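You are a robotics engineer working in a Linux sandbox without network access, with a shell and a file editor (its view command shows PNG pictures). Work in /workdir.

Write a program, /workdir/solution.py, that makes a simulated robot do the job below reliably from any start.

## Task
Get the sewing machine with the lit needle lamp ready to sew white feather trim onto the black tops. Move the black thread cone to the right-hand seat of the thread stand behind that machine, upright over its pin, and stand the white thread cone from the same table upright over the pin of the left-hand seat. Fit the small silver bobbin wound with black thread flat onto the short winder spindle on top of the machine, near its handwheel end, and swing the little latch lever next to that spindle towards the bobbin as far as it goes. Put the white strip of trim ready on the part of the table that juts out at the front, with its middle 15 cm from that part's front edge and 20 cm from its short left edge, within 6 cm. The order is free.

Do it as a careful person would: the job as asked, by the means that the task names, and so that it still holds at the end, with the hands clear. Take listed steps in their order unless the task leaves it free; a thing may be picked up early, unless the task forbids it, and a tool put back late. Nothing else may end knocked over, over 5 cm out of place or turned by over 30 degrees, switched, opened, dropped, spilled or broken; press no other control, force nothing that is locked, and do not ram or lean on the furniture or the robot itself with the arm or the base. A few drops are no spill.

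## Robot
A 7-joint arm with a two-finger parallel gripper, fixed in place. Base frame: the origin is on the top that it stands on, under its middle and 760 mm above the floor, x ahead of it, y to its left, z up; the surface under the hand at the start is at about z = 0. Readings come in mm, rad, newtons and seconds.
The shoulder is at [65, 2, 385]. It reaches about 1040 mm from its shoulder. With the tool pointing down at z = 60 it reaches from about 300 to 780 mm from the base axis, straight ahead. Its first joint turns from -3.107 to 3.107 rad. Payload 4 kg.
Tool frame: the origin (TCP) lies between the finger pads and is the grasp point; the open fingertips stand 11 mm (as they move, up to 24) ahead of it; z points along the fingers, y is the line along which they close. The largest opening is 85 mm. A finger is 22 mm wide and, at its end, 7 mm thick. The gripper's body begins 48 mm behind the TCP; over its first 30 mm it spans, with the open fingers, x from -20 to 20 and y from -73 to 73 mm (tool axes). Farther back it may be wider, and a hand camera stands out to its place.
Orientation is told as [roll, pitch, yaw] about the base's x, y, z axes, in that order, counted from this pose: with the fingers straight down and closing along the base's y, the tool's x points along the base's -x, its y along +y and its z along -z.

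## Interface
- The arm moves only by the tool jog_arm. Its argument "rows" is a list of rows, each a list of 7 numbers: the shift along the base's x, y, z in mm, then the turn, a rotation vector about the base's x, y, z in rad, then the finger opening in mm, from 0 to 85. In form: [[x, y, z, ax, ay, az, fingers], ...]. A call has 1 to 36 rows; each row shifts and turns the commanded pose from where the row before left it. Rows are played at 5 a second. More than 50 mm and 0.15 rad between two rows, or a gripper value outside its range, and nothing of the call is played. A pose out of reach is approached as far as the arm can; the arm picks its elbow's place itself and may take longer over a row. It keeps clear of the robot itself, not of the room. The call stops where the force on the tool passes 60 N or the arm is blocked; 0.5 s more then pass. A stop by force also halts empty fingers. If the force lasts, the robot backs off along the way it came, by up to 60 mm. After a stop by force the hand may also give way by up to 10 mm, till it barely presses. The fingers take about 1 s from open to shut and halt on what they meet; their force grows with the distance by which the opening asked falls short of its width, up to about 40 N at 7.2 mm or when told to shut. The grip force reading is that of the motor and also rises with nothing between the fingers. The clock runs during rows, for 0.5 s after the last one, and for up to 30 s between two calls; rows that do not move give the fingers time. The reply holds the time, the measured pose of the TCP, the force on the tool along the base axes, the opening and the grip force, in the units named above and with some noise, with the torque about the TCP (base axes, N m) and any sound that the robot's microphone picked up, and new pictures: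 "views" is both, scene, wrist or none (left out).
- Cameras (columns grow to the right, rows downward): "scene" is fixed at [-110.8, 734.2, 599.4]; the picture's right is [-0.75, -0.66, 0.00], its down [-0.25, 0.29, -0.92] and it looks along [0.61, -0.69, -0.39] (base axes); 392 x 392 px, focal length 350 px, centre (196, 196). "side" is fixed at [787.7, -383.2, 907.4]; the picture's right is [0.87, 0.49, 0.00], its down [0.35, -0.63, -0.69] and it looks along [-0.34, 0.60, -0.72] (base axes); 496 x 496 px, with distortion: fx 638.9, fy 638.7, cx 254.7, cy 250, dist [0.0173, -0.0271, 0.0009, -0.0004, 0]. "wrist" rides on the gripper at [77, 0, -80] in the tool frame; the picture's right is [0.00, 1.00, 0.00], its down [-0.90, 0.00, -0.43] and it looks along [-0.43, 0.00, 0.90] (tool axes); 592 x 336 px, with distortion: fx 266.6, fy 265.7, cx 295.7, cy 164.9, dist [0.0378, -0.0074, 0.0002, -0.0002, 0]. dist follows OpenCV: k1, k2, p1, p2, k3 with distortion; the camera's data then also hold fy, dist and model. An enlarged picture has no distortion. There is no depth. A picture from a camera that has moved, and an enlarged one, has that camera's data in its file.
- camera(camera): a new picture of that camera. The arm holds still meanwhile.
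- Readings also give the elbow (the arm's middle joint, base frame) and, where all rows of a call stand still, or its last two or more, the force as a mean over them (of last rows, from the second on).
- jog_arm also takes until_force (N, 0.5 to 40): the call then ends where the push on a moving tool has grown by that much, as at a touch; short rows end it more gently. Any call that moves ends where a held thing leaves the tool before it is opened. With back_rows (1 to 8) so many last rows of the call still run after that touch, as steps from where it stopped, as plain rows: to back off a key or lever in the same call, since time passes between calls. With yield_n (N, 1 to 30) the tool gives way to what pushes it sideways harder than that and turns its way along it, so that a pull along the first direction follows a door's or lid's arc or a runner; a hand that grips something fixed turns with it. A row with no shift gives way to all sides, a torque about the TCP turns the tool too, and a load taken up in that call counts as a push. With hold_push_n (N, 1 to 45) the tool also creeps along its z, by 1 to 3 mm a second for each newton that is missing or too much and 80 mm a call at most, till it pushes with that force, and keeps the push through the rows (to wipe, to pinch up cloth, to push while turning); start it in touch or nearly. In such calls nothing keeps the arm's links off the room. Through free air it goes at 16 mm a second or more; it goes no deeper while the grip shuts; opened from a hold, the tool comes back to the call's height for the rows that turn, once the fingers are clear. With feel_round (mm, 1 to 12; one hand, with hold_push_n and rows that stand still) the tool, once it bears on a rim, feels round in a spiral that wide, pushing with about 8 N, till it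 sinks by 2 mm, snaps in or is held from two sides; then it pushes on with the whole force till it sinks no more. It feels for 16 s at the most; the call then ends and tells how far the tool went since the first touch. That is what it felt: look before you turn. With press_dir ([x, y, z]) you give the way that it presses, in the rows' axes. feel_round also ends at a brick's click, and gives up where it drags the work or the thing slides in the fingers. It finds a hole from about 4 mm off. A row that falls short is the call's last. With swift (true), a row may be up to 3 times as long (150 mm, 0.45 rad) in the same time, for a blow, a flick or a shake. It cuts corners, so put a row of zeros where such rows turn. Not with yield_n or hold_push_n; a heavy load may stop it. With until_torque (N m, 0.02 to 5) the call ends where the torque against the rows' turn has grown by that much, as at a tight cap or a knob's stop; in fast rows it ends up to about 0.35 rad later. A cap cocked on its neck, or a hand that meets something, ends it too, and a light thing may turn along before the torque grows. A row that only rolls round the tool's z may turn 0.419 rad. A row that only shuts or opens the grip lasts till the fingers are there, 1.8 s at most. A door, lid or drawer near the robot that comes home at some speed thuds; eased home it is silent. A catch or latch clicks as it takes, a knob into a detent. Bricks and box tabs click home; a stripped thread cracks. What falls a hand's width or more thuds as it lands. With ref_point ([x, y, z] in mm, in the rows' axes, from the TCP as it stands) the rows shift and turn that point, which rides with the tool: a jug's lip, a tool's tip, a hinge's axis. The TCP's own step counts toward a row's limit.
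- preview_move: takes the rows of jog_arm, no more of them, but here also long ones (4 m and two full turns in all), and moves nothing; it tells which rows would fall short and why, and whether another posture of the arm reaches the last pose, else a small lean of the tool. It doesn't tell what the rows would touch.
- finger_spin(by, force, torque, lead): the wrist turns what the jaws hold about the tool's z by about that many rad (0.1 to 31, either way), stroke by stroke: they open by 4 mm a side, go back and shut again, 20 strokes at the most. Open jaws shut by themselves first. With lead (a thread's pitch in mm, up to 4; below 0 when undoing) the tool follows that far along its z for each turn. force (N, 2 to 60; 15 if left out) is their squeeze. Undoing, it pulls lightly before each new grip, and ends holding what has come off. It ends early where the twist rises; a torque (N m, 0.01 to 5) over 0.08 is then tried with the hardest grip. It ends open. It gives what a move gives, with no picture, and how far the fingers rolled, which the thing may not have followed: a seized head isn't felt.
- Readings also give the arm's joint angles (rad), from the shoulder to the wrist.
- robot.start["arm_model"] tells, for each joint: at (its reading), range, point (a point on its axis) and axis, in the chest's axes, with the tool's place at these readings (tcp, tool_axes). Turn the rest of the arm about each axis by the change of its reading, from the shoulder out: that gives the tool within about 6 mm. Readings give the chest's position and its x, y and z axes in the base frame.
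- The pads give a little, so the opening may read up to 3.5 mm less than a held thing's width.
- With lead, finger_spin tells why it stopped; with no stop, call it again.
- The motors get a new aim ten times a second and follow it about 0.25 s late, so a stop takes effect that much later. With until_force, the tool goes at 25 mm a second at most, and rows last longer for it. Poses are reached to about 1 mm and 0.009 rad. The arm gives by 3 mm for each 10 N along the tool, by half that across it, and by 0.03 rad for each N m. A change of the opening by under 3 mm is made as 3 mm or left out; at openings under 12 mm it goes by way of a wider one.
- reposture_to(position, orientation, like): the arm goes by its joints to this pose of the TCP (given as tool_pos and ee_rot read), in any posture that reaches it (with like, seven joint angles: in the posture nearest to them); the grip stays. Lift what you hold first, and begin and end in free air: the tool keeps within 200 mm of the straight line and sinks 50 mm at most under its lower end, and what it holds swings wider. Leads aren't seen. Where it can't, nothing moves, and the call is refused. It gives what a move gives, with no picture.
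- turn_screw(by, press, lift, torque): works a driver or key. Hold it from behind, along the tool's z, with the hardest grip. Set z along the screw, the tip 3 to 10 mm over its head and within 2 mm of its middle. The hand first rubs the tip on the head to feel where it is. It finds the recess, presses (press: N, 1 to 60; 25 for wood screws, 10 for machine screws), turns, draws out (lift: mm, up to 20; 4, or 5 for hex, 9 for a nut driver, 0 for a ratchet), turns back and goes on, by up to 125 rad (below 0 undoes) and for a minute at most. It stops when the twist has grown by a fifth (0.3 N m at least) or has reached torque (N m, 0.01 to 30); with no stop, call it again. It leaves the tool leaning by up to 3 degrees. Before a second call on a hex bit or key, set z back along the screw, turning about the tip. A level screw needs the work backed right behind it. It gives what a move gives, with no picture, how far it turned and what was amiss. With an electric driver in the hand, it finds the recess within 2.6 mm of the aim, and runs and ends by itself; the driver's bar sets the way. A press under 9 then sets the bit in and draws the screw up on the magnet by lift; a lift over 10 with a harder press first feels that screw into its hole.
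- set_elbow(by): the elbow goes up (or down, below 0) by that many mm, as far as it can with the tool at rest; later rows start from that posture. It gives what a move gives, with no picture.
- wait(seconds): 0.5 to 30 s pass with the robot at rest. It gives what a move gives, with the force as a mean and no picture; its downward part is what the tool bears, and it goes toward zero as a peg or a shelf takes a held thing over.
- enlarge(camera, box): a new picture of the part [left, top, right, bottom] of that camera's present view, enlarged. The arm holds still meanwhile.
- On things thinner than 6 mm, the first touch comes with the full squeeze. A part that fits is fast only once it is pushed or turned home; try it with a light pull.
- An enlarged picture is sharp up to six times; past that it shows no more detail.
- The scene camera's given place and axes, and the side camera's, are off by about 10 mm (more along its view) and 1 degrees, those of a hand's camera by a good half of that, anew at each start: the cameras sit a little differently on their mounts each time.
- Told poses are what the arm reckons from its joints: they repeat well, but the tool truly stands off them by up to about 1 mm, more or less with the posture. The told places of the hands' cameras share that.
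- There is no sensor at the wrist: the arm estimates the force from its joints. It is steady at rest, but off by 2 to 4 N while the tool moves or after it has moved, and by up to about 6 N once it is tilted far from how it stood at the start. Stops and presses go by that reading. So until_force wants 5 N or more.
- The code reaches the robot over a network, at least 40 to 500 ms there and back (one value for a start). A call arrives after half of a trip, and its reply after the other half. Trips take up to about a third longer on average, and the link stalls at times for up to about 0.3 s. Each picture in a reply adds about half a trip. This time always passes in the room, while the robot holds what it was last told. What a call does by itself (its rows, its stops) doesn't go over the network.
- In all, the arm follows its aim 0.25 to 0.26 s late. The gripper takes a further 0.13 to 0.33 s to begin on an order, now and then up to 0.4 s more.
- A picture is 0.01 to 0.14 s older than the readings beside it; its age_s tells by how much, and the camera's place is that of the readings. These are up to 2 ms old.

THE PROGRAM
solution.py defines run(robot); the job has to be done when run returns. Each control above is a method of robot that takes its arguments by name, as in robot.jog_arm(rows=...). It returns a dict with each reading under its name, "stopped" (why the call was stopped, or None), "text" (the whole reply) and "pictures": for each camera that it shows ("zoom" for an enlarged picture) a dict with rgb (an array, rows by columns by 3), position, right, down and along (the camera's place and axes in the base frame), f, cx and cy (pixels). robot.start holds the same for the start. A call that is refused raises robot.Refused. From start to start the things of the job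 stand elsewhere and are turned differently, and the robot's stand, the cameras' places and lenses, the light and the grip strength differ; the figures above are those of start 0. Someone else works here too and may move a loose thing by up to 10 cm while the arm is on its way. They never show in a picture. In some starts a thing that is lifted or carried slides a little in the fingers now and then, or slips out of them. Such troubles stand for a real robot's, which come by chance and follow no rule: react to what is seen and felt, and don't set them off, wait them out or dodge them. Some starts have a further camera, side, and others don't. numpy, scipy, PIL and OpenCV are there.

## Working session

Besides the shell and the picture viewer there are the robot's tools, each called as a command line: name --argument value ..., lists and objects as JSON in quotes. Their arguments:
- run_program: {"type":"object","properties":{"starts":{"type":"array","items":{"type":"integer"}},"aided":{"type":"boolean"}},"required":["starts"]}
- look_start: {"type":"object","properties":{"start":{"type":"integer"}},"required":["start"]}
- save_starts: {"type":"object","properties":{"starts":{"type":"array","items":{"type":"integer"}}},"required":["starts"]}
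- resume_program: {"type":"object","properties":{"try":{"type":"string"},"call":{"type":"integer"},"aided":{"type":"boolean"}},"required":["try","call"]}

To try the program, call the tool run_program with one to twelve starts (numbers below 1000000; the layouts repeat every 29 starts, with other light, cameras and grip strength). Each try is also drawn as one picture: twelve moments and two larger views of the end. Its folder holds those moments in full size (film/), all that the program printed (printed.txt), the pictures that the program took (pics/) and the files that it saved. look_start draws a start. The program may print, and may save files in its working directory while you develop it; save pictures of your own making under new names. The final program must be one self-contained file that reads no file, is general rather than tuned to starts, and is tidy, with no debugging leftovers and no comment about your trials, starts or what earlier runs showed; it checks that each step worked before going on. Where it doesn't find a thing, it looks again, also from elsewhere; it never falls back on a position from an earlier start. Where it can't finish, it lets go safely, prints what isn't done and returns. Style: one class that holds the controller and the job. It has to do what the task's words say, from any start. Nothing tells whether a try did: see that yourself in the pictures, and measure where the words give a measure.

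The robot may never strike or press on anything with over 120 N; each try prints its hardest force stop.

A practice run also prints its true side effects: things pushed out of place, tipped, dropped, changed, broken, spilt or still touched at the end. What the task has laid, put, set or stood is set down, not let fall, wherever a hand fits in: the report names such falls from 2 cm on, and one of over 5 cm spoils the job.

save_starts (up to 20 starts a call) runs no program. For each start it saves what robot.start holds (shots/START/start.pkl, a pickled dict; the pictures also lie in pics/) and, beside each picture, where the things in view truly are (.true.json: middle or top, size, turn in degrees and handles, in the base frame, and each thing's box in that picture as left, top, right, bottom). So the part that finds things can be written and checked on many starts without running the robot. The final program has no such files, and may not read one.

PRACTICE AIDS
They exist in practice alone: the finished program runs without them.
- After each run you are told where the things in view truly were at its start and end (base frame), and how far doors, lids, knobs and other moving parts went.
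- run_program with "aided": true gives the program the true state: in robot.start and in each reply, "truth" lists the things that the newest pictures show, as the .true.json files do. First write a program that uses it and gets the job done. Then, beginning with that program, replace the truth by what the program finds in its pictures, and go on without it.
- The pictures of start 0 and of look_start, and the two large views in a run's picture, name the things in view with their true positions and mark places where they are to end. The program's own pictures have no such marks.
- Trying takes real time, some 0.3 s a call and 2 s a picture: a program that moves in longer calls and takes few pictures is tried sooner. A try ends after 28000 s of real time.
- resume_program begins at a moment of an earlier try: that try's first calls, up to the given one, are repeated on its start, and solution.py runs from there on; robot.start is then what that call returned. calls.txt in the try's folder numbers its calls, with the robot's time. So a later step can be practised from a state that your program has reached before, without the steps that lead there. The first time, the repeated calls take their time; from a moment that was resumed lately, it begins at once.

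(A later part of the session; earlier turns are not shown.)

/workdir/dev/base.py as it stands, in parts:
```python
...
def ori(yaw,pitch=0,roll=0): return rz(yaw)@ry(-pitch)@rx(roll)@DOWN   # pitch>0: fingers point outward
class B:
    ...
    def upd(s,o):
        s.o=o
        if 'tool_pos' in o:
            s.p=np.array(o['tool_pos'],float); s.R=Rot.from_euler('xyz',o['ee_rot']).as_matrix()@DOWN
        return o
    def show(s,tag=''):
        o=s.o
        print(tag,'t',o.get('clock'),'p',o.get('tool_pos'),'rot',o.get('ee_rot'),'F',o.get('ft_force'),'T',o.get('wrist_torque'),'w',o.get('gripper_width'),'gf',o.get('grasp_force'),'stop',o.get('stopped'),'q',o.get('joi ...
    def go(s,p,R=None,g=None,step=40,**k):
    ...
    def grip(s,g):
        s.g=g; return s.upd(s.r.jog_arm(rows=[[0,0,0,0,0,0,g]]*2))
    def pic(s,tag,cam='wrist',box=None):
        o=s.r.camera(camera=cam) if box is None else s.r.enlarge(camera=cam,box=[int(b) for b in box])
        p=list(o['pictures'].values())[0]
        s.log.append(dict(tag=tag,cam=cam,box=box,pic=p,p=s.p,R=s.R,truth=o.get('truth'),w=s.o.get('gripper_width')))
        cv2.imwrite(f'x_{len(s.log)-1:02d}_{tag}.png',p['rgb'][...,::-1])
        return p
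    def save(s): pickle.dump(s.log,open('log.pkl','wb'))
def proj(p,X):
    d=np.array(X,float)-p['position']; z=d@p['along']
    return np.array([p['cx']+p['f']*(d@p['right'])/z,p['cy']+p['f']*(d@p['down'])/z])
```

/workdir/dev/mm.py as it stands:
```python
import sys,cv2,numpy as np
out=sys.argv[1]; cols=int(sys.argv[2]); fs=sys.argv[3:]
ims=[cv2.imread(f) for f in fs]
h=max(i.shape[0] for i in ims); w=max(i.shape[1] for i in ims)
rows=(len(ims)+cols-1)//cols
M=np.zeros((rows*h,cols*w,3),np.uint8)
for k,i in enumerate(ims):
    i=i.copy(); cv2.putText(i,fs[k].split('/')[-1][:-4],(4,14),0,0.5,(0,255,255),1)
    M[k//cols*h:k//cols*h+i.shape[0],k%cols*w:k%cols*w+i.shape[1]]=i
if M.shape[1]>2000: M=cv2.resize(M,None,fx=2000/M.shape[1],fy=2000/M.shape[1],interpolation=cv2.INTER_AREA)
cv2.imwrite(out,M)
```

resume_program --try "005_start3" --call 61 --aided true

```text
start 3: the program ran to its end; ended at 150 s after 50 calls; force stops 0; side effects: none; picture: runs/006_start3/film.png
truly, at the start (base frame, mm): thread cone middle [760.0, 67.0, 318.0], turned -135.0 degrees; thread stand second seat top [619.0, -32.0, 260.0], turned -135.0 degrees; thread cone middle [329.0, 369.0, 58.0], turned -154.0 degrees; thread stand first seat top [760.0, 67.0, 260.0], turned -135.0 degrees; bobbin middle [531.0, 361.0, 5.0], turned -138.0 degrees; winder spindle top [682.0, 308.0, 226.0], turned -135.0 degrees; bobbin winder latch middle [664.0, 283.0, 233.0], turned to 0.0 degrees (shut 0.0, open 26.0); feather trim middle [247.0, 177.0, 1.0], its own corners [[149.0, 257.0, 1.0], [332.0, 82.0, 2.0], [350.0, 106.0, 1.0], [172.0, 276.0, 1.0]], 100% lying open; sewing table front strip top [170.0, 156.0, 0.0], turned -135.0 degrees
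truly, at the end (base frame, mm): thread cone middle [619.0, -32.0, 318.0], turned -135.0 degrees; thread stand second seat top [619.0, -32.0, 260.0], turned -135.0 degrees; thread cone middle [760.0, 66.0, 318.0], turned -154.0 degrees; thread stand first seat top [760.0, 67.0, 260.0], turned -135.0 degrees; bobbin middle [637.0, 279.0, 227.0], turned 127.0 degrees; winder spindle top [682.0, 308.0, 226.0], turned -135.0 degrees; bobbin winder latch middle [664.0, 283.0, 233.0], turned to 0.0 degrees (shut 0.0, open 26.0); feather trim middle [247.0, 177.0, 1.0], its own corners [[149.0, 257.0, 1.0], [332.0, 82.0, 2.0], [350.0, 106.0, 1.0], [172.0, 276.0, 1.0]], 100% lying open; sewing table front strip top [170.0, 156.0, 0.0], turned -135.0 degrees; power switch middle [596.0, 312.0, 176.0], turned to 14.0 degrees (shut -14.0, open 14.0); needle lamp button middle [621.0, 335.0, 176.0], slid to -0.0 (shut 0.0, open 3.0); winder spindle middle [682.0, 308.0, 225.0], turned to 0.0 degrees (shut 0.0, open 360.0); sew button middle [641.0, 356.0, 176.0], slid to -0.0 (shut 0.0, open 3.0); handwheel middle [582.0, 207.0, 150.0], turned to 0.0 degrees (shut 0.0, open 360.0); stitch length dial middle [617.0, 331.0, 98.0], turned to 0.0 degrees (shut -90.0, open 90.0); reverse lever middle [588.0, 332.0, 56.0], turned to -0.0 degrees (shut 0.0, open 24.0)
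truly, parts that move: bobbin winder latch turns from 0 (shut) to 26 (open) degrees: 0 at the start, 0 to 0 on the way, 0 at the end; power switch turns from -14 (shut) to 14 (open) degrees: 14 at the start, 14 to 14 on the way, 14 at the end; handwheel turns from 0 (shut) to 360 (open) degrees: 0 at the start, 0 to 0 on the way, 0 at the end; winder spindle turns from 0 (shut) to 360 (open) degrees: 0 at the start, 0 to 0 on the way, 0 at the end; needle lamp button slides from 0 (shut) to 3 (open) mm: -0 at the start, -0 to -0 on the way, -0 at the end; sew button slides from 0 (shut) to 3 (open) mm: -0 at the start, -0 to -0 on the way, -0 at the end; stitch length dial turns from -90 (shut) to 90 (open) degrees: 0 at the start, 0 to 0 on the way, 0 at the end; reverse lever turns from 0 (shut) to 24 (open) degrees: -0 at the start, -0 to -0 on the way, -0 at the end
 T [0.02, -0.05, -0.15] w 20.7 gf 37.8 stop None q [0.574, 1.272, -0.271, 0.021, 0.405, 1.986, 0.653] el [400.0, 213.1, 509.9]
bottom at [630.9 324.9 267.1]
touch [('bobbin', [634.0, 324.0, 272.0], 2, None, None, None), ('bobbin winder latch', [664.0, 283.0, 233.0], None, 0.0, None, None)]
clock: 131.1
tool_pos: [634.7, 329.8, 247.3]
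ee_rot: [0.026, -0.183, -1.969]
ft_force: [-3.0, -3.4, 10.3]
mean force: [0.31, 0.08, 7.58]
wrist_torque: [-0.13, -0.41, -0.23]
gripper_width: 20.4
grasp_force: 38.4
joint angles: [0.536, 1.196, -0.267, 0.356, 0.368, 1.744, 0.559]
elbow: [399.0, 195.0, 539.9]
joints allow a turn about the tool's z of: [3.665, -2.443]
the tool went since the first touch: [-0.1, 2.1, -2.2]
chest position: [-0.2, -0.2, 384.6]
chest axes: [[1.0, 0.0, 0.0002], [0.0, 1.0, 0.0001], [-0.0002, -0.0001, 1.0]]
bottom at [631.2 326.4 220. ]
felt [('bobbin', [634.0, 326.0, 227.0], 0, None, None, None), ('bobbin winder latch', [664.0, 283.0, 233.0], None, 0.0, None, None)]
done [('bobbin', [630.0, 328.0, 227.0], 0, None, None, None), ('bobbin winder latch', [664.0, 283.0, 233.0], None, 0.0, None, None)]
 t 141.0 p [637.5, 279.7, 295.0] rot [-0.003, -0.003, -2.358] F [0.7, -0.7, 0.3] T [0.13, 0.18, -0.22] w 19.3 gf 37.7 stop None q [0.307, 0.942, -0.428, 0.78, 0.342, 1.475, 0.18] el [385.0, 97.1, 634.0]
 t 142.2 p [638.9, 277.7, 254.9] rot [0.002, 0.007, -2.358] F [0.3, 0.8, 2.5] T [-0.09, -0.04, -0.02] w 0.0 gf 27.3 stop stopped in row 2: the held thing left the tool; the commanded pose is now the measured one q [0.291, 0.96, -0.419, 0.88, 0.347, 1.353, 0.166] el [390.0, 93.0, 627.9]
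latch [('bobbin', [638.0, 279.0, 226.0], 0, None, None, None), ('bobbin winder latch', [664.0, 283.0, 233.0], None, 0.0, None, None)]
push t 143.8 p [641.1, 279.7, 254.7] rot [0.0, 0.005, -2.358] F [0.6, -0.1, 1.3] T [-0.08, -0.02, 0.04] w 0.0 gf 26.9 stop stopped in row 4: the held thing left the tool; the commanded pose is now the measured one q [0.297, 0.969, -0.417, 0.859, 0.347, 1.365, 0.168] el [392.0, 95.1, 625.1]
[('bobbin', [640.0, 281.0, 226.0], 0, None, None, None), ('bobbin winder latch', [664.0, 283.0, 233.0], None, 0.0, None, None)]
done [('bobbin', [637.0, 279.0, 227.0], 0, None, None, None), ('bobbin winder latch', [664.0, 283.0, 233.0], None, 0.0, None, None)]
 t 150.2 p [448.9, 350.6, 399.1] rot [0.003, 0.002, -2.349] F [1.7, -0.5, 0.4] T [0.15, 0.16, -0.17] w 60.5 gf 0.0 stop None q [0.487, 0.571, -0.463, 1.159, 0.248, 1.464, -0.119] el [262.1, 100.1, 741.1]
```

```bash
cd /workdir; R=runs/006_start3; cut -c1-330 $R/printed.txt | head -24; ls $R/x_*; python3 dev/mm.py dev/a.png 3 $R/x_01* $R/x_02* $R/x_03* $R/x_04* $R/x_05* $R/x_06*
```

```text
start t 73.8 p [689.5, 137.2, 410.8] rot [-0.002, -0.527, -0.787] F [-0.1, -0.1, 1.4] T [-0.06, 0.03, 0.08] w 75.3 gf 0.1 stop None q [0.445, 0.677, 0.007, 1.004, 0.51, 1.306, 1.815] el [299.8, 109.1, 713.0]
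 t 79.7 p [509.7, 382.5, 80.9] rot [0.0, -0.21, -0.784] F [-0.6, 0.4, 1.9] T [0.01, 0.1, -0.1] w 40.0 gf 0.1 stop None q [0.771, 1.035, -0.08, 1.297, 0.374, 0.852, 1.293] el [323.0, 248.0, 600.1]
bob [('bobbin', [531.0, 361.0, 5.0], 0, None, None, None), ('bobbin winder latch', [664.0, 283.0, 233.0], None, 0.0, None, None)]
 t 81.5 p [527.5, 364.6, 40.9] rot [0.0, -0.21, -0.784] F [0.3, 0.6, 1.2] T [-0.1, 0.07, -0.11] w 36.1 gf 0.1 stop None q [0.744, 1.105, -0.051, 1.293, 0.367, 0.775, 1.325] el [340.1, 250.2, 574.0]
touch t 84.4 p [527.5, 364.7, 24.5] rot [0.0, -0.21, -0.784] F [0.6, 0.1, 2.2] T [0.07, 0.1, -0.04] w 36.1 gf 0.0 stop stopped in row 11: the force on the tool changed by as much as was asked; the commanded pose now lies on the row's line, as far along as the tool got q [0.744, 1.134, -0.047, 1.286, 0.374, 0.752, 1.316] el [344.
 t 86.2 p [527.5, 364.3, 26.1] rot [-0.002, -0.21, -0.784] F [0.2, -0.1, 1.7] T [0.11, -0.03, -0.09] w 36.1 gf 0.1 stop None q [0.744, 1.131, -0.047, 1.288, 0.374, 0.754, 1.316] el [344.1, 254.0, 564.1]
grip t 88.0 p [527.6, 364.5, 27.3] rot [0.0, -0.209, -0.792] F [-0.2, -1.0, 1.6] T [0.23, -0.18, -0.09] w 20.7 gf 37.9 stop None q [0.745, 1.129, -0.047, 1.285, 0.37, 0.759, 1.311] el [343.0, 253.9, 565.1]
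held [('bobbin', [531.0, 361.0, 5.0], 0, None, None, None), ('bobbin winder latch', [664.0, 283.0, 233.0], None, 0.0, None, None)]
off [  3.4  -3.5 -27.3]
 t 91.4 p [498.7, 392.3, 328.0] rot [0.005, -0.208, -0.784] F [1.1, 0.1, 0.2] T [-0.19, 0.24, -0.12] w 20.7 gf 38.0 stop None q [0.768, 0.735, -0.148, 1.058, 0.312, 1.377, 1.415] el [265.9, 192.1, 697.9]
 t 93.8 p [611.8, 343.0, 323.8] rot [-0.007, -0.206, -1.724] F [-0.6, 1.1, 0.4] T [-0.13, -0.11, -0.34] w 20.7 gf 37.8 stop None q [0.621, 1.222, 0.026, 0.03, 0.133, 2.035, 0.857] el [385.0, 226.2, 528.2]
over [('bobbin', [611.0, 339.0, 300.0], 0, None, None, None), ('bobbin winder latch', [664.0, 283.0, 233.0], None, 0.0, None, None)]
 t 95.7 p [611.5, 343.3, 323.6] rot [-0.007, -0.206, -1.723] F [-0.3, 0.9, 0.3] T [-0.05, -0.07, -0.31] w 20.7 gf 38.2 stop None q [0.623, 1.222, 0.026, 0.031, 0.134, 2.033, 0.857] el [384.0, 226.2, 529.0]
over [('bobbin', [611.0, 339.0, 301.0], 0, None, None, None), ('bobbin winder latch', [664.0, 283.0, 233.0], None, 0.0, None, None)]
 t 96.8 p [611.5, 343.3, 323.6] rot [-0.007, -0.207, -1.723] F [-0.3, 0.9, 0.3] T [-0.05, -0.08, -0.31] w 20.7 gf 38.3 stop None q [0.623, 1.222, 0.026, 0.031, 0.134, 2.033, 0.857] el [384.0, 226.2, 529.0]
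over [('bobbin', [611.0, 339.0, 301.0], 0, None, None, None), ('bobbin winder latch', [664.0, 283.0, 233.0], None, 0.0, None, None)]
touch t 110.8 p [634.4, 328.3, 294.4] rot [0.025, -0.187, -1.958] F [0.3, 0.8, -0.1] T [0.02, -0.05, -0.15] w 20.7 gf 37.8 stop None q [0.574, 1.272, -0.271, 0.021, 0.405, 1.986, 0.653] el [400.0, 213.1, 509.9]
bottom at [630.9 324.9 267.1]
touch [('bobbin', [634.0, 324.0, 272.0], 2, None, None, None), ('bobbin winder latch', [664.0, 283.0, 233.0], None, 0.0, None, None)]
clock: 131.1
tool_pos: [634.7, 329.8, 247.3]
ee_rot: [0.026, -0.183, -1.969]
ft_force: [-3.0, -3.4, 10.3]
mean force: [0.31, 0.08, 7.58]
runs/006_start3/x_00_bob.png
runs/006_start3/x_01_bobz.png
runs/006_start3/x_02_side.png
runs/006_start3/x_03_scene.png
runs/006_start3/x_04_held.png
runs/006_start3/x_05_heldz.png
runs/006_start3/x_06_over.png
runs/006_start3/x_07_overz.png
runs/006_start3/x_08_over.png
runs/006_start3/x_09_overz.png
runs/006_start3/x_10_over.png
runs/006_start3/x_11_overz.png
runs/006_start3/x_12_touch.png
runs/006_start3/x_13_touchz.png
runs/006_start3/x_14_felt.png
runs/006_start3/x_15_feltz.png
runs/006_start3/x_16_done.png
runs/006_start3/x_17_donez.png
runs/006_start3/x_18_latch.png
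runs/006_start3/x_19_latchz.png
runs/006_start3/x_20_l.png
runs/006_start3/x_21_done.png
runs/006_start3/x_22_donez.png
runs/006_start3/x_23_table.png
```

View /workdir/dev/a.png

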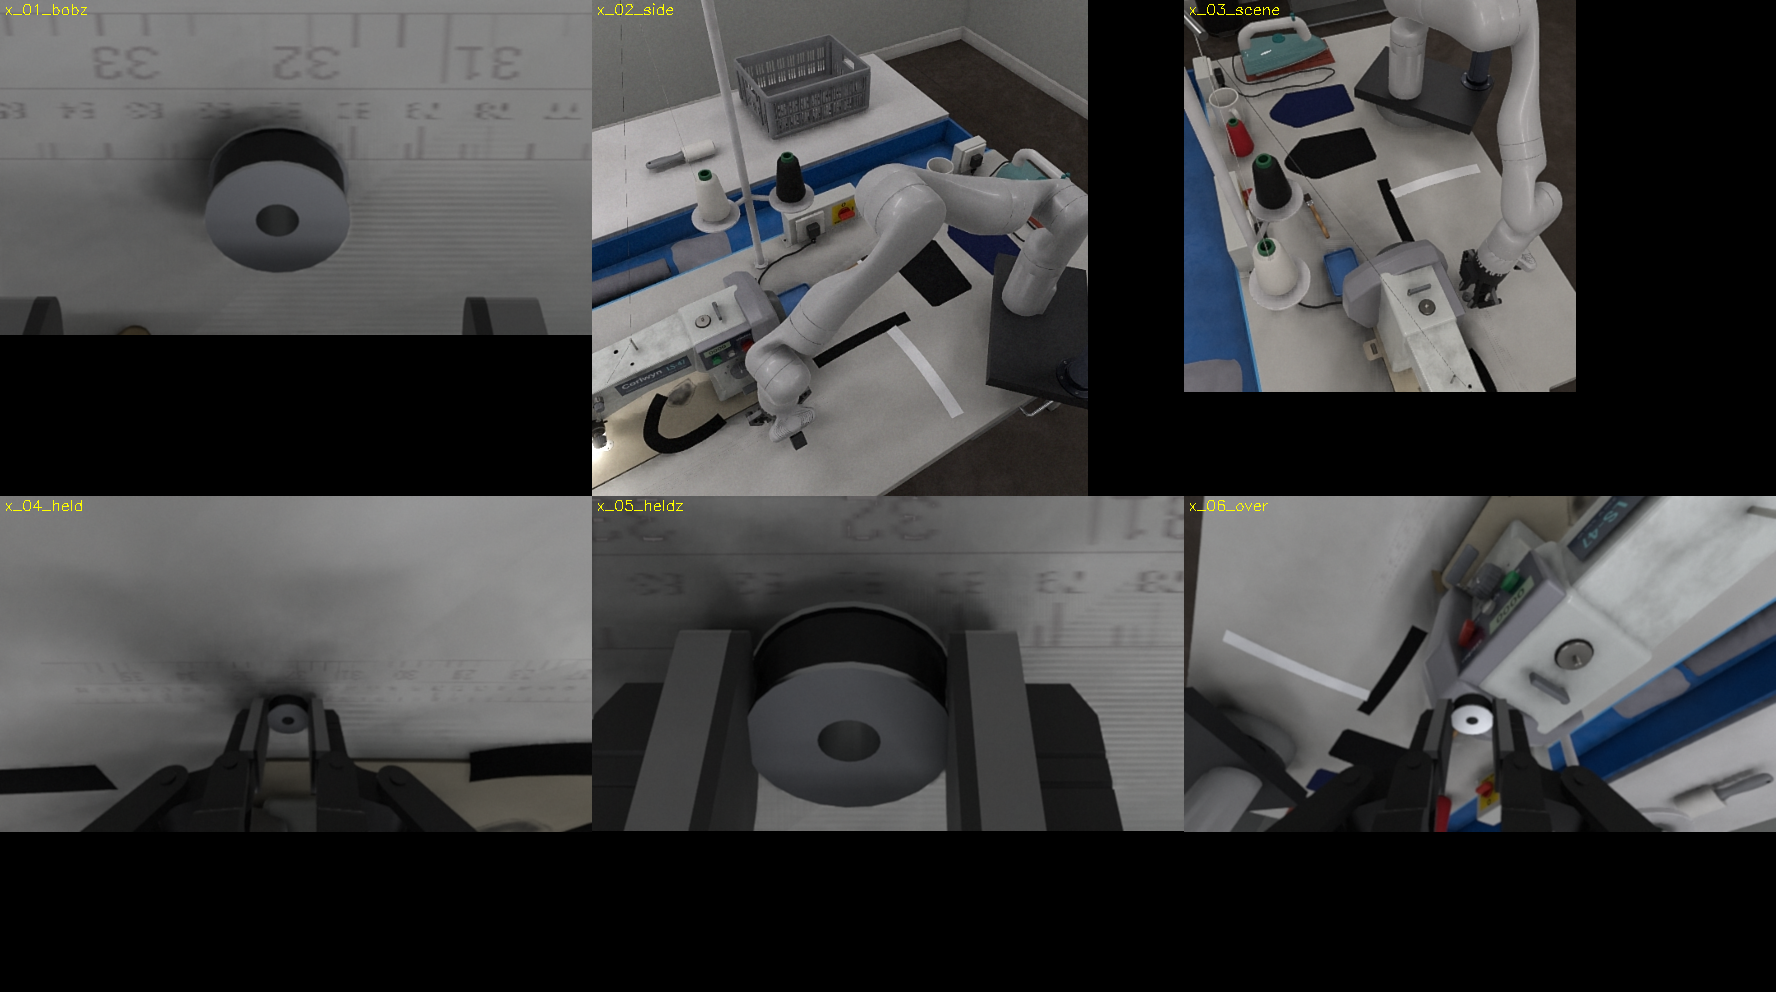

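```bash
cd /workdir; cat runs/006_start3/calls.txt | sed -n 60,80p; cat > dev/e4.py <<'E'
def tr(b,names):
    return [(t['name'],t.get('centre'),t.get('tilt'),t.get('now')) for t in b.log[-1]['truth'] if t['name'] in names]
def zoom(b,tag,X,h):
    p=b.pic(tag); u=proj(p,X); b.pic(tag+'z',box=[u[0]-h,u[1]-h*.566,u[0]+h,u[1]+h*.566]); print(tag,tr(b,('bobbin','bobbin winder latch')))
def run(robot):
    b=B(robot); b.show('start'); Z=np.array([0,0,1.]); U=np.array([.7071,.7071,0]); V=np.array([.7071,-.7071,0])
    bob=np.array([531,361,0.]); sp=np.array([682.3,307.6,226])
    R=ori(-45,12); tz=R[:,2]
    b.go([500,330,400],R,g=40); b.go(bob+Z*80-V*30,R)
    tip=lambda X,d: X-tz*d
    b.go(tip(bob+Z*20,21),R,g=36); b.show()
    b.go(tip(bob-Z*5,21),R,step=2,until_force=6); b.show('touch')
    b.go(b.p+Z*2,R); b.show()
    b.grip(0); b.show('grip')
    p0=b.p.copy(); off=b.R.T@(bob-p0); print('off',off)
    b.go(b.p+Z*30-V*10,R); b.go([420,280,340],R); b.show()
    for y in (-135,-225,-290): b.go([420,280,340],ori(y,12)); b.show()
    R2=ori(48,12); off2=R2@off
    b.go(sp+Z*70-off2,R2); b.show(); zoom(b,'over',sp+Z*40,100)
    b.go(sp+Z*30-off2,R2); b.show()
    for d in ([0,0,0],[0,0,0],[.5,0,0],[.5,0,0],[.5,0,0],[-.5,0,0],[-.5,0,0],[-.5,0,0],[0,.3,0],[0,.3,0],[0,.3,0],[0,-.3,0],[0,-.3,0],[0,0,-1],[0,0,-1],[0,0,-1],[0,0,1],[0,0,0]):
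        p=b.p.copy(); b.upd(robot.jog_arm(rows=[[*d,0,0,0,0]])); print(d,np.round(b.p-p,1),b.o['ee_rot'],b.o['ft_force'])
    for k in range(3):
        b.go(sp+Z*30-off2,R2); print(np.round(b.p+b.R@off-sp,2))
    zoom(b,'over',sp+Z*20,70)
    b.go(sp+Z*20-off2,R2); b.show(); zoom(b,'over',sp+Z*20,50)
    b.go(sp-Z*3-off2,R2,step=2,until_force=6); b.show('touch'); print('bottom at',b.p+b.R@off); zoom(b,'touch',sp+Z*10,50)
    b.upd(robot.jog_arm(rows=[[0,0,0,0,0,0,0]]*10,hold_push_n=15,feel_round=3,press_dir=[0,0,-1])); print(b.o['text']); print('bottom at',b.p+b.R@off); zoom(b,'felt',sp+Z*10,50)
    b.go(b.p+Z*1,R2); b.grip(32); b.go(b.p+Z*50,R2); zoom(b,'done',sp,60)
    # latch
    hd=np.array([652.5,295.5,235]); R3=R2
    b.go(hd-U*22+Z*70,R3); b.grip(0); b.show(); b.go(hd-U*22+Z*(26-2)+V*2,R3,until_force=8); b.show(); zoom(b,'latch',hd,80); b.pic('side','side'); b.pic('scene','scene')
    for k in range(10):
        b.go(b.p+U*3+V*0.6,R3,step=1,until_force=12); b.show('push'); b.pic('l'); print(tr(b,('bobbin','bobbin winder latch')))
        if b.o['stopped']: break
    b.go(b.p-U*6,R3); b.go(b.p+Z*60,R3); b.grip(60); zoom(b,'done',sp,70)
    b.go([450,300,400],ori(70,0)); b.show(); b.pic('table')
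    b.save()
E
cat dev/base.py dev/e4.py > solution.py
```

```text
60 72.5 s camera
61 73.8 s jog_arm
62 76.5 s jog_arm
63 79.7 s jog_arm
64 79.8 s camera
65 80.0 s enlarge
66 81.5 s jog_arm
67 84.4 s jog_arm
68 84.5 s camera
69 84.6 s camera
70 86.2 s jog_arm
71 88.0 s jog_arm
72 88.1 s camera
73 88.3 s enlarge
74 89.2 s jog_arm
75 91.4 s jog_arm
76 93.8 s jog_arm
77 93.9 s camera
78 94.0 s enlarge
79 94.9 s jog_arm
80 95.7 s jog_arm
```

resume_program --try "005_start3" --call 61 --aided true

```text
start 3: the program ran to its end; ended at 166 s after 86 calls; force stops 0; side effects: none; picture: runs/007_start3/film.png
truly, at the start (base frame, mm): thread cone middle [760.0, 67.0, 318.0], turned -135.0 degrees; thread stand second seat top [619.0, -32.0, 260.0], turned -135.0 degrees; thread cone middle [329.0, 369.0, 58.0], turned -154.0 degrees; thread stand first seat top [760.0, 67.0, 260.0], turned -135.0 degrees; bobbin middle [531.0, 361.0, 5.0], turned -138.0 degrees; winder spindle top [682.0, 308.0, 226.0], turned -135.0 degrees; bobbin winder latch middle [664.0, 283.0, 233.0], turned to 0.0 degrees (shut 0.0, open 26.0); feather trim middle [247.0, 177.0, 1.0], its own corners [[149.0, 257.0, 1.0], [332.0, 82.0, 2.0], [350.0, 106.0, 1.0], [172.0, 276.0, 1.0]], 100% lying open; sewing table front strip top [170.0, 156.0, 0.0], turned -135.0 degrees
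truly, at the end (base frame, mm): thread cone middle [619.0, -32.0, 318.0], turned -135.0 degrees; thread stand second seat top [619.0, -32.0, 260.0], turned -135.0 degrees; thread cone middle [760.0, 66.0, 318.0], turned -154.0 degrees; bobbin middle [682.0, 307.0, 231.0], turned -64.0 degrees; winder spindle top [682.0, 308.0, 226.0], turned -135.0 degrees; bobbin winder latch middle [670.0, 286.0, 233.0], turned to 26.0 degrees (shut 0.0, open 26.0); feather trim middle [247.0, 177.0, 1.0], its own corners [[149.0, 257.0, 1.0], [332.0, 82.0, 2.0], [350.0, 106.0, 1.0], [172.0, 276.0, 1.0]], 100% lying open; sewing table front strip top [170.0, 156.0, 0.0], turned -135.0 degrees; power switch middle [596.0, 312.0, 176.0], turned to 14.0 degrees (shut -14.0, open 14.0); needle lamp button middle [621.0, 335.0, 176.0], slid to -0.0 (shut 0.0, open 3.0); winder spindle middle [682.0, 308.0, 225.0], turned to -12.7 degrees (shut 0.0, open 360.0); handwheel middle [582.0, 207.0, 150.0], turned to 0.0 degrees (shut 0.0, open 360.0); sew button middle [641.0, 356.0, 176.0], slid to -0.0 (shut 0.0, open 3.0); stitch length dial middle [617.0, 331.0, 98.0], turned to 0.0 degrees (shut -90.0, open 90.0); reverse lever middle [588.0, 332.0, 56.0], turned to -0.0 degrees (shut 0.0, open 24.0); feather trim middle [402.0, 136.0, 1.0], its own corners [[480.0, 240.0, 1.0], [298.0, 57.0, 1.0], [317.0, 35.0, 1.0], [503.0, 220.0, 1.0]], 100% lying open
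truly, parts that move: bobbin winder latch turns from 0 (shut) to 26 (open) degrees: 0 at the start, 0 to 26 on the way, 26 at the end; winder spindle turns from 0 (shut) to 360 (open) degrees: 0 at the start, -12.8 to 0 on the way, -12.7 at the end; handwheel turns from 0 (shut) to 360 (open) degrees: 0 at the start, 0 to 0 on the way, 0 at the end; power switch turns from -14 (shut) to 14 (open) degrees: 14 at the start, 14 to 14 on the way, 14 at the end; needle lamp button slides from 0 (shut) to 3 (open) mm: -0 at the start, -0 to -0 on the way, -0 at the end; sew button slides from 0 (shut) to 3 (open) mm: -0 at the start, -0 to -0 on the way, -0 at the end; stitch length dial turns from -90 (shut) to 90 (open) degrees: 0 at the start, 0 to 0 on the way, 0 at the end; reverse lever turns from 0 (shut) to 24 (open) degrees: -0 at the start, -0 to -0 on the way, -0 at the end
[646.3, 285.3, 259.3] rot [0.0, -0.211, 0.844] F [-0.9, 0.9, 0.8] T [-0.08, -0.19, -0.09] w 0.0 gf 30.3 stop None q [0.742, 0.867, 0.714, 1.175, -0.709, 1.138, -2.302] el [303.0, 213.1, 653.9]
[('bobbin', [682.0, 307.0, 231.0], 0, None), ('bobbin winder latch', [670.0, 286.0, 233.0], None, 26.0)]
push t 151.2 p [649.6, 287.2, 259.1] rot [-0.002, -0.211, 0.834] F [-0.8, 2.0, 0.7] T [-0.42, -0.1, -0.03] w 0.0 gf 30.1 stop None q [0.738, 0.874, 0.716, 1.159, -0.71, 1.145, -2.316] el [305.0, 214.2, 651.1]
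[('bobbin', [682.0, 307.0, 231.0], 0, None), ('bobbin winder latch', [670.0, 286.0, 233.0], None, 26.0)]
push t 152.8 p [650.9, 287.5, 259.4] rot [0.002, -0.206, 0.841] F [-4.4, -0.8, 0.2] T [-0.29, -0.03, -0.01] w 0.0 gf 30.8 stop None q [0.733, 0.88, 0.712, 1.143, -0.709, 1.157, -2.314] el [308.1, 214.1, 650.0]
[('bobbin', [682.0, 307.0, 231.0], 0, None), ('bobbin winder latch', [670.0, 286.0, 233.0], None, 26.0)]
push t 154.4 p [651.2, 287.8, 259.5] rot [0.002, -0.2, 0.831] F [-10.2, -3.6, 1.9] T [-0.36, -0.05, -0.03] w 0.0 gf 30.5 stop None q [0.733, 0.885, 0.716, 1.133, -0.705, 1.168, -2.332] el [309.1, 215.1, 648.0]
[('bobbin', [682.0, 307.0, 231.0], 0, None), ('bobbin winder latch', [670.0, 286.0, 233.0], None, 26.0)]
push t 156.0 p [651.4, 287.8, 259.5] rot [0.004, -0.199, 0.838] F [-16.4, -6.7, 4.0] T [-0.34, 0.02, -0.06] w 0.0 gf 30.1 stop None q [0.73, 0.887, 0.714, 1.127, -0.705, 1.171, -2.325] el [308.9, 214.0, 648.0]
[('bobbin', [682.0, 307.0, 231.0], 0, None), ('bobbin winder latch', [670.0, 286.0, 233.0], None, 26.0)]
push t 157.6 p [651.3, 287.8, 259.4] rot [0.002, -0.204, 0.836] F [-23.1, -10.6, 5.8] T [-0.39, 0.2, -0.06] w 0.0 gf 30.6 stop None q [0.733, 0.883, 0.712, 1.136, -0.707, 1.161, -2.323] el [307.9, 214.1, 649.0]
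[('bobbin', [682.0, 307.0, 231.0], 0, None), ('bobbin winder latch', [670.0, 286.0, 233.0], None, 26.0)]
push t 159.1 p [651.4, 287.8, 259.7] rot [0.002, -0.206, 0.845] F [-27.3, -13.2, 6.9] T [-0.36, 0.2, -0.06] w 0.0 gf 30.9 stop None q [0.73, 0.883, 0.71, 1.136, -0.705, 1.161, -2.314] el [309.0, 213.0, 649.0]
[('bobbin', [682.0, 307.0, 231.0], 0, None), ('bobbin winder latch', [670.0, 286.0, 233.0], None, 26.0)]
done [('bobbin', [682.0, 307.0, 231.0], 0, None), ('bobbin winder latch', [670.0, 286.0, 233.0], None, 26.0)]
 t 165.4 p [449.2, 299.3, 400.2] rot [-0.003, 0.002, 1.217] F [0.6, 1.0, 1.5] T [0.06, -0.08, -0.11] w 60.5 gf 0.1 stop None q [1.114, 0.51, 0.777, 1.319, -0.347, 1.449, -2.285] el [158.9, 185.0, 750.2]
```

```bash
cd /workdir; R=runs/007_start3; cut -c1-260 $R/printed.txt | head -66;  python3 dev/mm.py dev/a.png 3 $R/x_0[0135]* $R/x_0[79]* $R/x_1[1345]* $R/x_*donez* $R/x_*table*
```

```text
start t 73.8 p [689.5, 137.2, 410.8] rot [-0.002, -0.527, -0.787] F [-0.1, -0.1, 1.4] T [-0.06, 0.03, 0.08] w 75.3 gf 0.1 stop None q [0.445, 0.677, 0.007, 1.004, 0.51, 1.306, 1.815] el [299.8, 109.1, 713.0]
 t 79.8 p [527.1, 363.0, 40.6] rot [0.0, -0.209, -0.785] F [-0.8, 0.3, 1.1] T [-0.06, -0.04, -0.21] w 36.1 gf 0.0 stop None q [0.742, 1.103, -0.051, 1.299, 0.37, 0.771, 1.321] el [340.0, 250.2, 574.9]
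touch t 82.6 p [528.5, 364.2, 24.6] rot [0.0, -0.209, -0.785] F [-0.3, 0.3, 2.7] T [0.12, -0.06, 0.02] w 36.4 gf 0.2 stop stopped in row 11: the force on the tool changed by as much as was asked; the commanded pose now lies on the row's line, as far along as t
 t 83.4 p [528.7, 363.9, 26.7] rot [0.0, -0.209, -0.785] F [-0.3, -0.8, 1.9] T [0.3, -0.17, -0.02] w 36.1 gf 0.1 stop None q [0.742, 1.131, -0.049, 1.286, 0.375, 0.756, 1.314] el [344.0, 253.0, 563.9]
grip t 85.2 p [528.7, 363.9, 26.6] rot [0.0, -0.209, -0.785] F [-0.3, -0.7, 1.8] T [0.29, -0.16, -0.03] w 20.7 gf 38.0 stop None q [0.742, 1.131, -0.049, 1.286, 0.375, 0.756, 1.314] el [344.0, 253.0, 563.9]
off [ 1.92223986 -0.42572806 26.78402041]
 t 89.0 p [421.1, 280.4, 339.9] rot [0.0, -0.209, -0.785] F [-0.3, 0.7, -0.1] T [-0.16, -0.09, -0.3] w 20.7 gf 38.1 stop None q [0.7, 0.414, -0.141, 1.58, 0.29, 1.176, 1.408] el [191.9, 105.0, 769.8]
 t 92.1 p [419.1, 280.6, 340.0] rot [-0.003, -0.209, -2.352] F [-0.4, -1.6, 0.4] T [0.42, -0.07, -0.19] w 20.7 gf 38.4 stop None q [0.778, 0.555, 0.176, 1.344, -0.061, 1.457, 0.183] el [221.9, 152.1, 741.8]
 t 95.3 p [420.9, 280.6, 340.7] rot [-0.001, -0.208, 2.356] F [0.0, 1.7, 1.7] T [-0.23, -0.21, -0.03] w 20.7 gf 37.5 stop None q [0.85, 0.463, 0.496, 1.543, -0.422, 1.295, -1.038] el [190.0, 138.8, 759.9]
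 t 97.7 p [420.1, 279.8, 339.7] rot [0.004, -0.209, 1.218] F [0.7, 0.4, -0.1] T [0.12, 0.03, -0.04] w 20.7 gf 38.1 stop None q [1.15, 0.354, 0.782, 1.77, -0.475, 1.016, -2.108] el [128.0, 133.9, 778.0]
 t 100.7 p [679.5, 304.2, 322.9] rot [-0.003, -0.211, 0.843] F [0.3, 1.0, -0.4] T [-0.1, 0.02, -0.12] w 20.7 gf 37.8 stop None q [0.686, 0.918, 0.771, 0.846, -0.724, 1.386, -2.421] el [325.0, 207.9, 637.0]
over [('bobbin', [682.0, 307.0, 301.0], 0, None), ('bobbin winder latch', [664.0, 283.0, 233.0], None, 0.0)]
 t 102.1 p [678.9, 305.4, 282.0] rot [-0.002, -0.208, 0.836] F [0.7, 1.2, 1.8] T [-0.24, 0.15, -0.06] w 20.7 gf 38.1 stop None q [0.703, 0.946, 0.754, 0.932, -0.735, 1.29, -2.393] el [326.9, 217.0, 628.1]
[0, 0, 0] [ 0.3 -0.3  0.3] [-0.002, -0.208, 0.834] [0.7, 1.2, 1.8]
[0, 0, 0] [0. 0. 0.] [-0.002, -0.208, 0.834] [0.7, 1.2, 1.8]
[0.5, 0, 0] [0. 0. 0.] [-0.002, -0.208, 0.834] [0.7, 1.2, 1.8]
[0.5, 0, 0] [ 1.   0.6 -0.1] [-0.002, -0.208, 0.834] [0.1, 0.8, 1.1]
[0.5, 0, 0] [0.  0.  0.2] [-0.002, -0.208, 0.836] [0.1, 0.8, 1.2]
[-0.5, 0, 0] [ 0.   0.  -0.1] [-0.002, -0.208, 0.834] [0.1, 0.8, 1.1]
[-0.5, 0, 0] [0. 0. 0.] [-0.002, -0.208, 0.834] [0.2, 0.8, 1.1]
[-0.5, 0, 0] [-1.2 -0.4  0. ] [-0.002, -0.208, 0.834] [0.2, 1.1, 1.0]
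[0, 0.3, 0] [ 0.1 -0.1  0. ] [-0.002, -0.208, 0.834] [0.2, 1.1, 1.0]
[0, 0.3, 0] [0. 0. 0.] [-0.002, -0.208, 0.834] [0.2, 1.1, 1.0]
[0, 0.3, 0] [-0.5  1.  -0.2] [-0.002, -0.208, 0.836] [1.1, 0.5, 0.6]
[0, -0.3, 0] [ 0.1 -0.1  0. ] [-0.002, -0.208, 0.834] [1.1, 0.5, 0.6]
[0, -0.3, 0] [ 0.4 -1.1 -0.1] [-0.002, -0.208, 0.836] [1.0, 0.8, 0.7]
[0, 0, -1] [-0.1  0.1 -1. ] [-0.002, -0.209, 0.836] [1.0, 0.5, 0.9]
[0, 0, -1] [ 0.2  0.  -0.9] [-0.002, -0.209, 0.836] [0.9, 0.6, 0.4]
[0, 0, -1] [-0.2  0.  -0.1] [-0.002, -0.208, 0.834] [0.9, 0.7, 0.5]
[0, 0, 1] [0.1 0.  0.1] [-0.002, -0.208, 0.834] [0.8, 0.6, 0.5]
[0, 0, 0] [ 0.   0.  -0.1] [-0.002, -0.208, 0.836] [0.8, 0.6, 0.4]
[ 0.4   0.19 30.3 ]
[-1.21  0.4  30.01]
[ 0.68 -0.29 30.2 ]
over [('bobbin', [682.0, 308.0, 261.0], 0, None), ('bobbin winder latch', [664.0, 283.0, 233.0], None, 0.0)]
 t 120.2 p [679.1, 305.3, 272.2] rot [-0.004, -0.209, 0.834] F [0.5, -1.0, 0.7] T [0.24, 0.01, -0.13] w 20.7 gf 38.0 stop None q [0.705, 0.951, 0.749, 0.953, -0.738, 1.264, -2.384] el [327.1, 217.9, 626.0]
over [('bobbin', [682.0, 308.0, 250.0], 0, None), ('bobbin winder latch', [664.0, 283.0, 233.0], None, 0.0)]
touch t 123.8 p [679.9, 305.2, 252.5] rot [0.007, -0.213, 0.843] F [-1.3, -0.1, 2.2] T [-0.06, -0.38, -0.26] w 20.7 gf 37.8 stop stopped in row 12: the force on the tool changed by as much as was asked; the commanded pose now lies on the row's line, as far alo
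bottom at [682.59485369 307.86655335 225.91264856]
touch [('bobbin', [682.0, 308.0, 231.0], 0, None), ('bobbin winder latch', [664.0, 283.0, 233.0], None, 0.0)]
clock: 132.4
tool_pos: [677.4, 302.1, 251.9]
ee_rot: [0.005, -0.237, 0.84]
ft_force: [-0.4, 0.0, 2.8]
mean force: [-1.39, -0.87, 8.74]
wrist_torque: [0.09, 0.1, 0.06]
gripper_width: 19.6
grasp_force: 38.2
joint angles: [0.702, 0.942, 0.712, 1.04, -0.756, 1.173, -2.327]
elbow: [327.0, 216.0, 629.1]
joints allow a turn about the tool's z of: [0.873, -6.109]
the tool went since the first touch: [-2.5, -3.2, -0.7]
chest position: [-0.1, -0.2, 384.6]
chest axes: [[1.0, 0.0, 0.0], [0.0, 1.0, 0.0], [0.0, 0.0, 1.0]]
stopped in row 10: it sank and bears again, or is held from two sides; the commanded pose is now the measured one
bottom at [680.56778777 305.19690381 225.41161939]
felt [('bobbin', [682.0, 307.0, 231.0], 0, None), ('bobbin winder latch', [664.0, 283.0, 233.0], None, 0.0)]
done [('bobbin', [682.0, 307.0, 231.0], 0, None), ('bobbin winder latch', [664.0, 283.0, 233.0], None, 0.0)]
 t 139.7 p [638.4, 280.5, 305.1] rot [0.007, -0.21, 0.841] F [0.7, -0.2, 0.3] T [0.1, 0.09, -0.05] w 0.0 gf 30.7 stop None q [0.747, 0.81, 0.742, 1.136, -0.681, 1.232, -2.33] el [291.0, 204.1, 671.9]
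 t 142.2 p [638.0, 278.9, 259.8] rot [-0.003, -0.209, 0.838] F [0.4, 0.3, 1.1] T [-0.03, 0.07, -0.06] w 0.0 gf 31.2 stop None q [0.754, 0.845, 0.719, 1.223, -0.705, 1.119, -2.29] el [296.0, 211.8, 661.0]
latch [('bobbin', [682.0, 307.0, 231.0], 0, None), ('bobbin winder latch', [664.0, 283.0, 233.0], None, 0.0)]
push t 144.2 p [639.9, 280.1, 259.1] rot [-0.003, -0.208, 0.836] F [0.4, -0.2, 1.7] T [-0.01, 0.02, 0.15] w 0.0 gf 30.6 stop None q [0.752, 0.852, 0.719, 1.211, -0.705, 1.124, -2.297] el [298.1, 213.0, 659.0]
[('bobbin', [682.0, 307.0, 231.0], 0, None), ('bobbin winder latch', [664.0, 283.0, 233.0], None, 0.0)]
push t 145.8 p [640.9, 280.9, 259.6] rot [0.0, -0.202, 0.836] F [-5.3, -2.4, 2.9] T [-0.08, -0.1, 0.15] w 0.0 gf 30.5 stop None q [0.747, 0.857, 0.719, 1.196, -0.703, 1.136, -2.302] el [299.9, 212.9, 657.0]
[('bobbin', [682.0, 307.0, 231.0], 0, None), ('bobbin winder latch', [664.0, 283.0, 233.0], None, 1.2)]
push t 148.0 p [644.6, 284.1, 259.1] rot [0.005, -0.215, 0.836] F [-1.0, 1.0, 1.7] T [-0.27, -0.24, 0.04] w 0.0 gf 31.0 stop None q [0.74, 0.862, 0.712, 1.187, -0.714, 1.134, -2.3] el [303.0, 211.9, 656.1]
```

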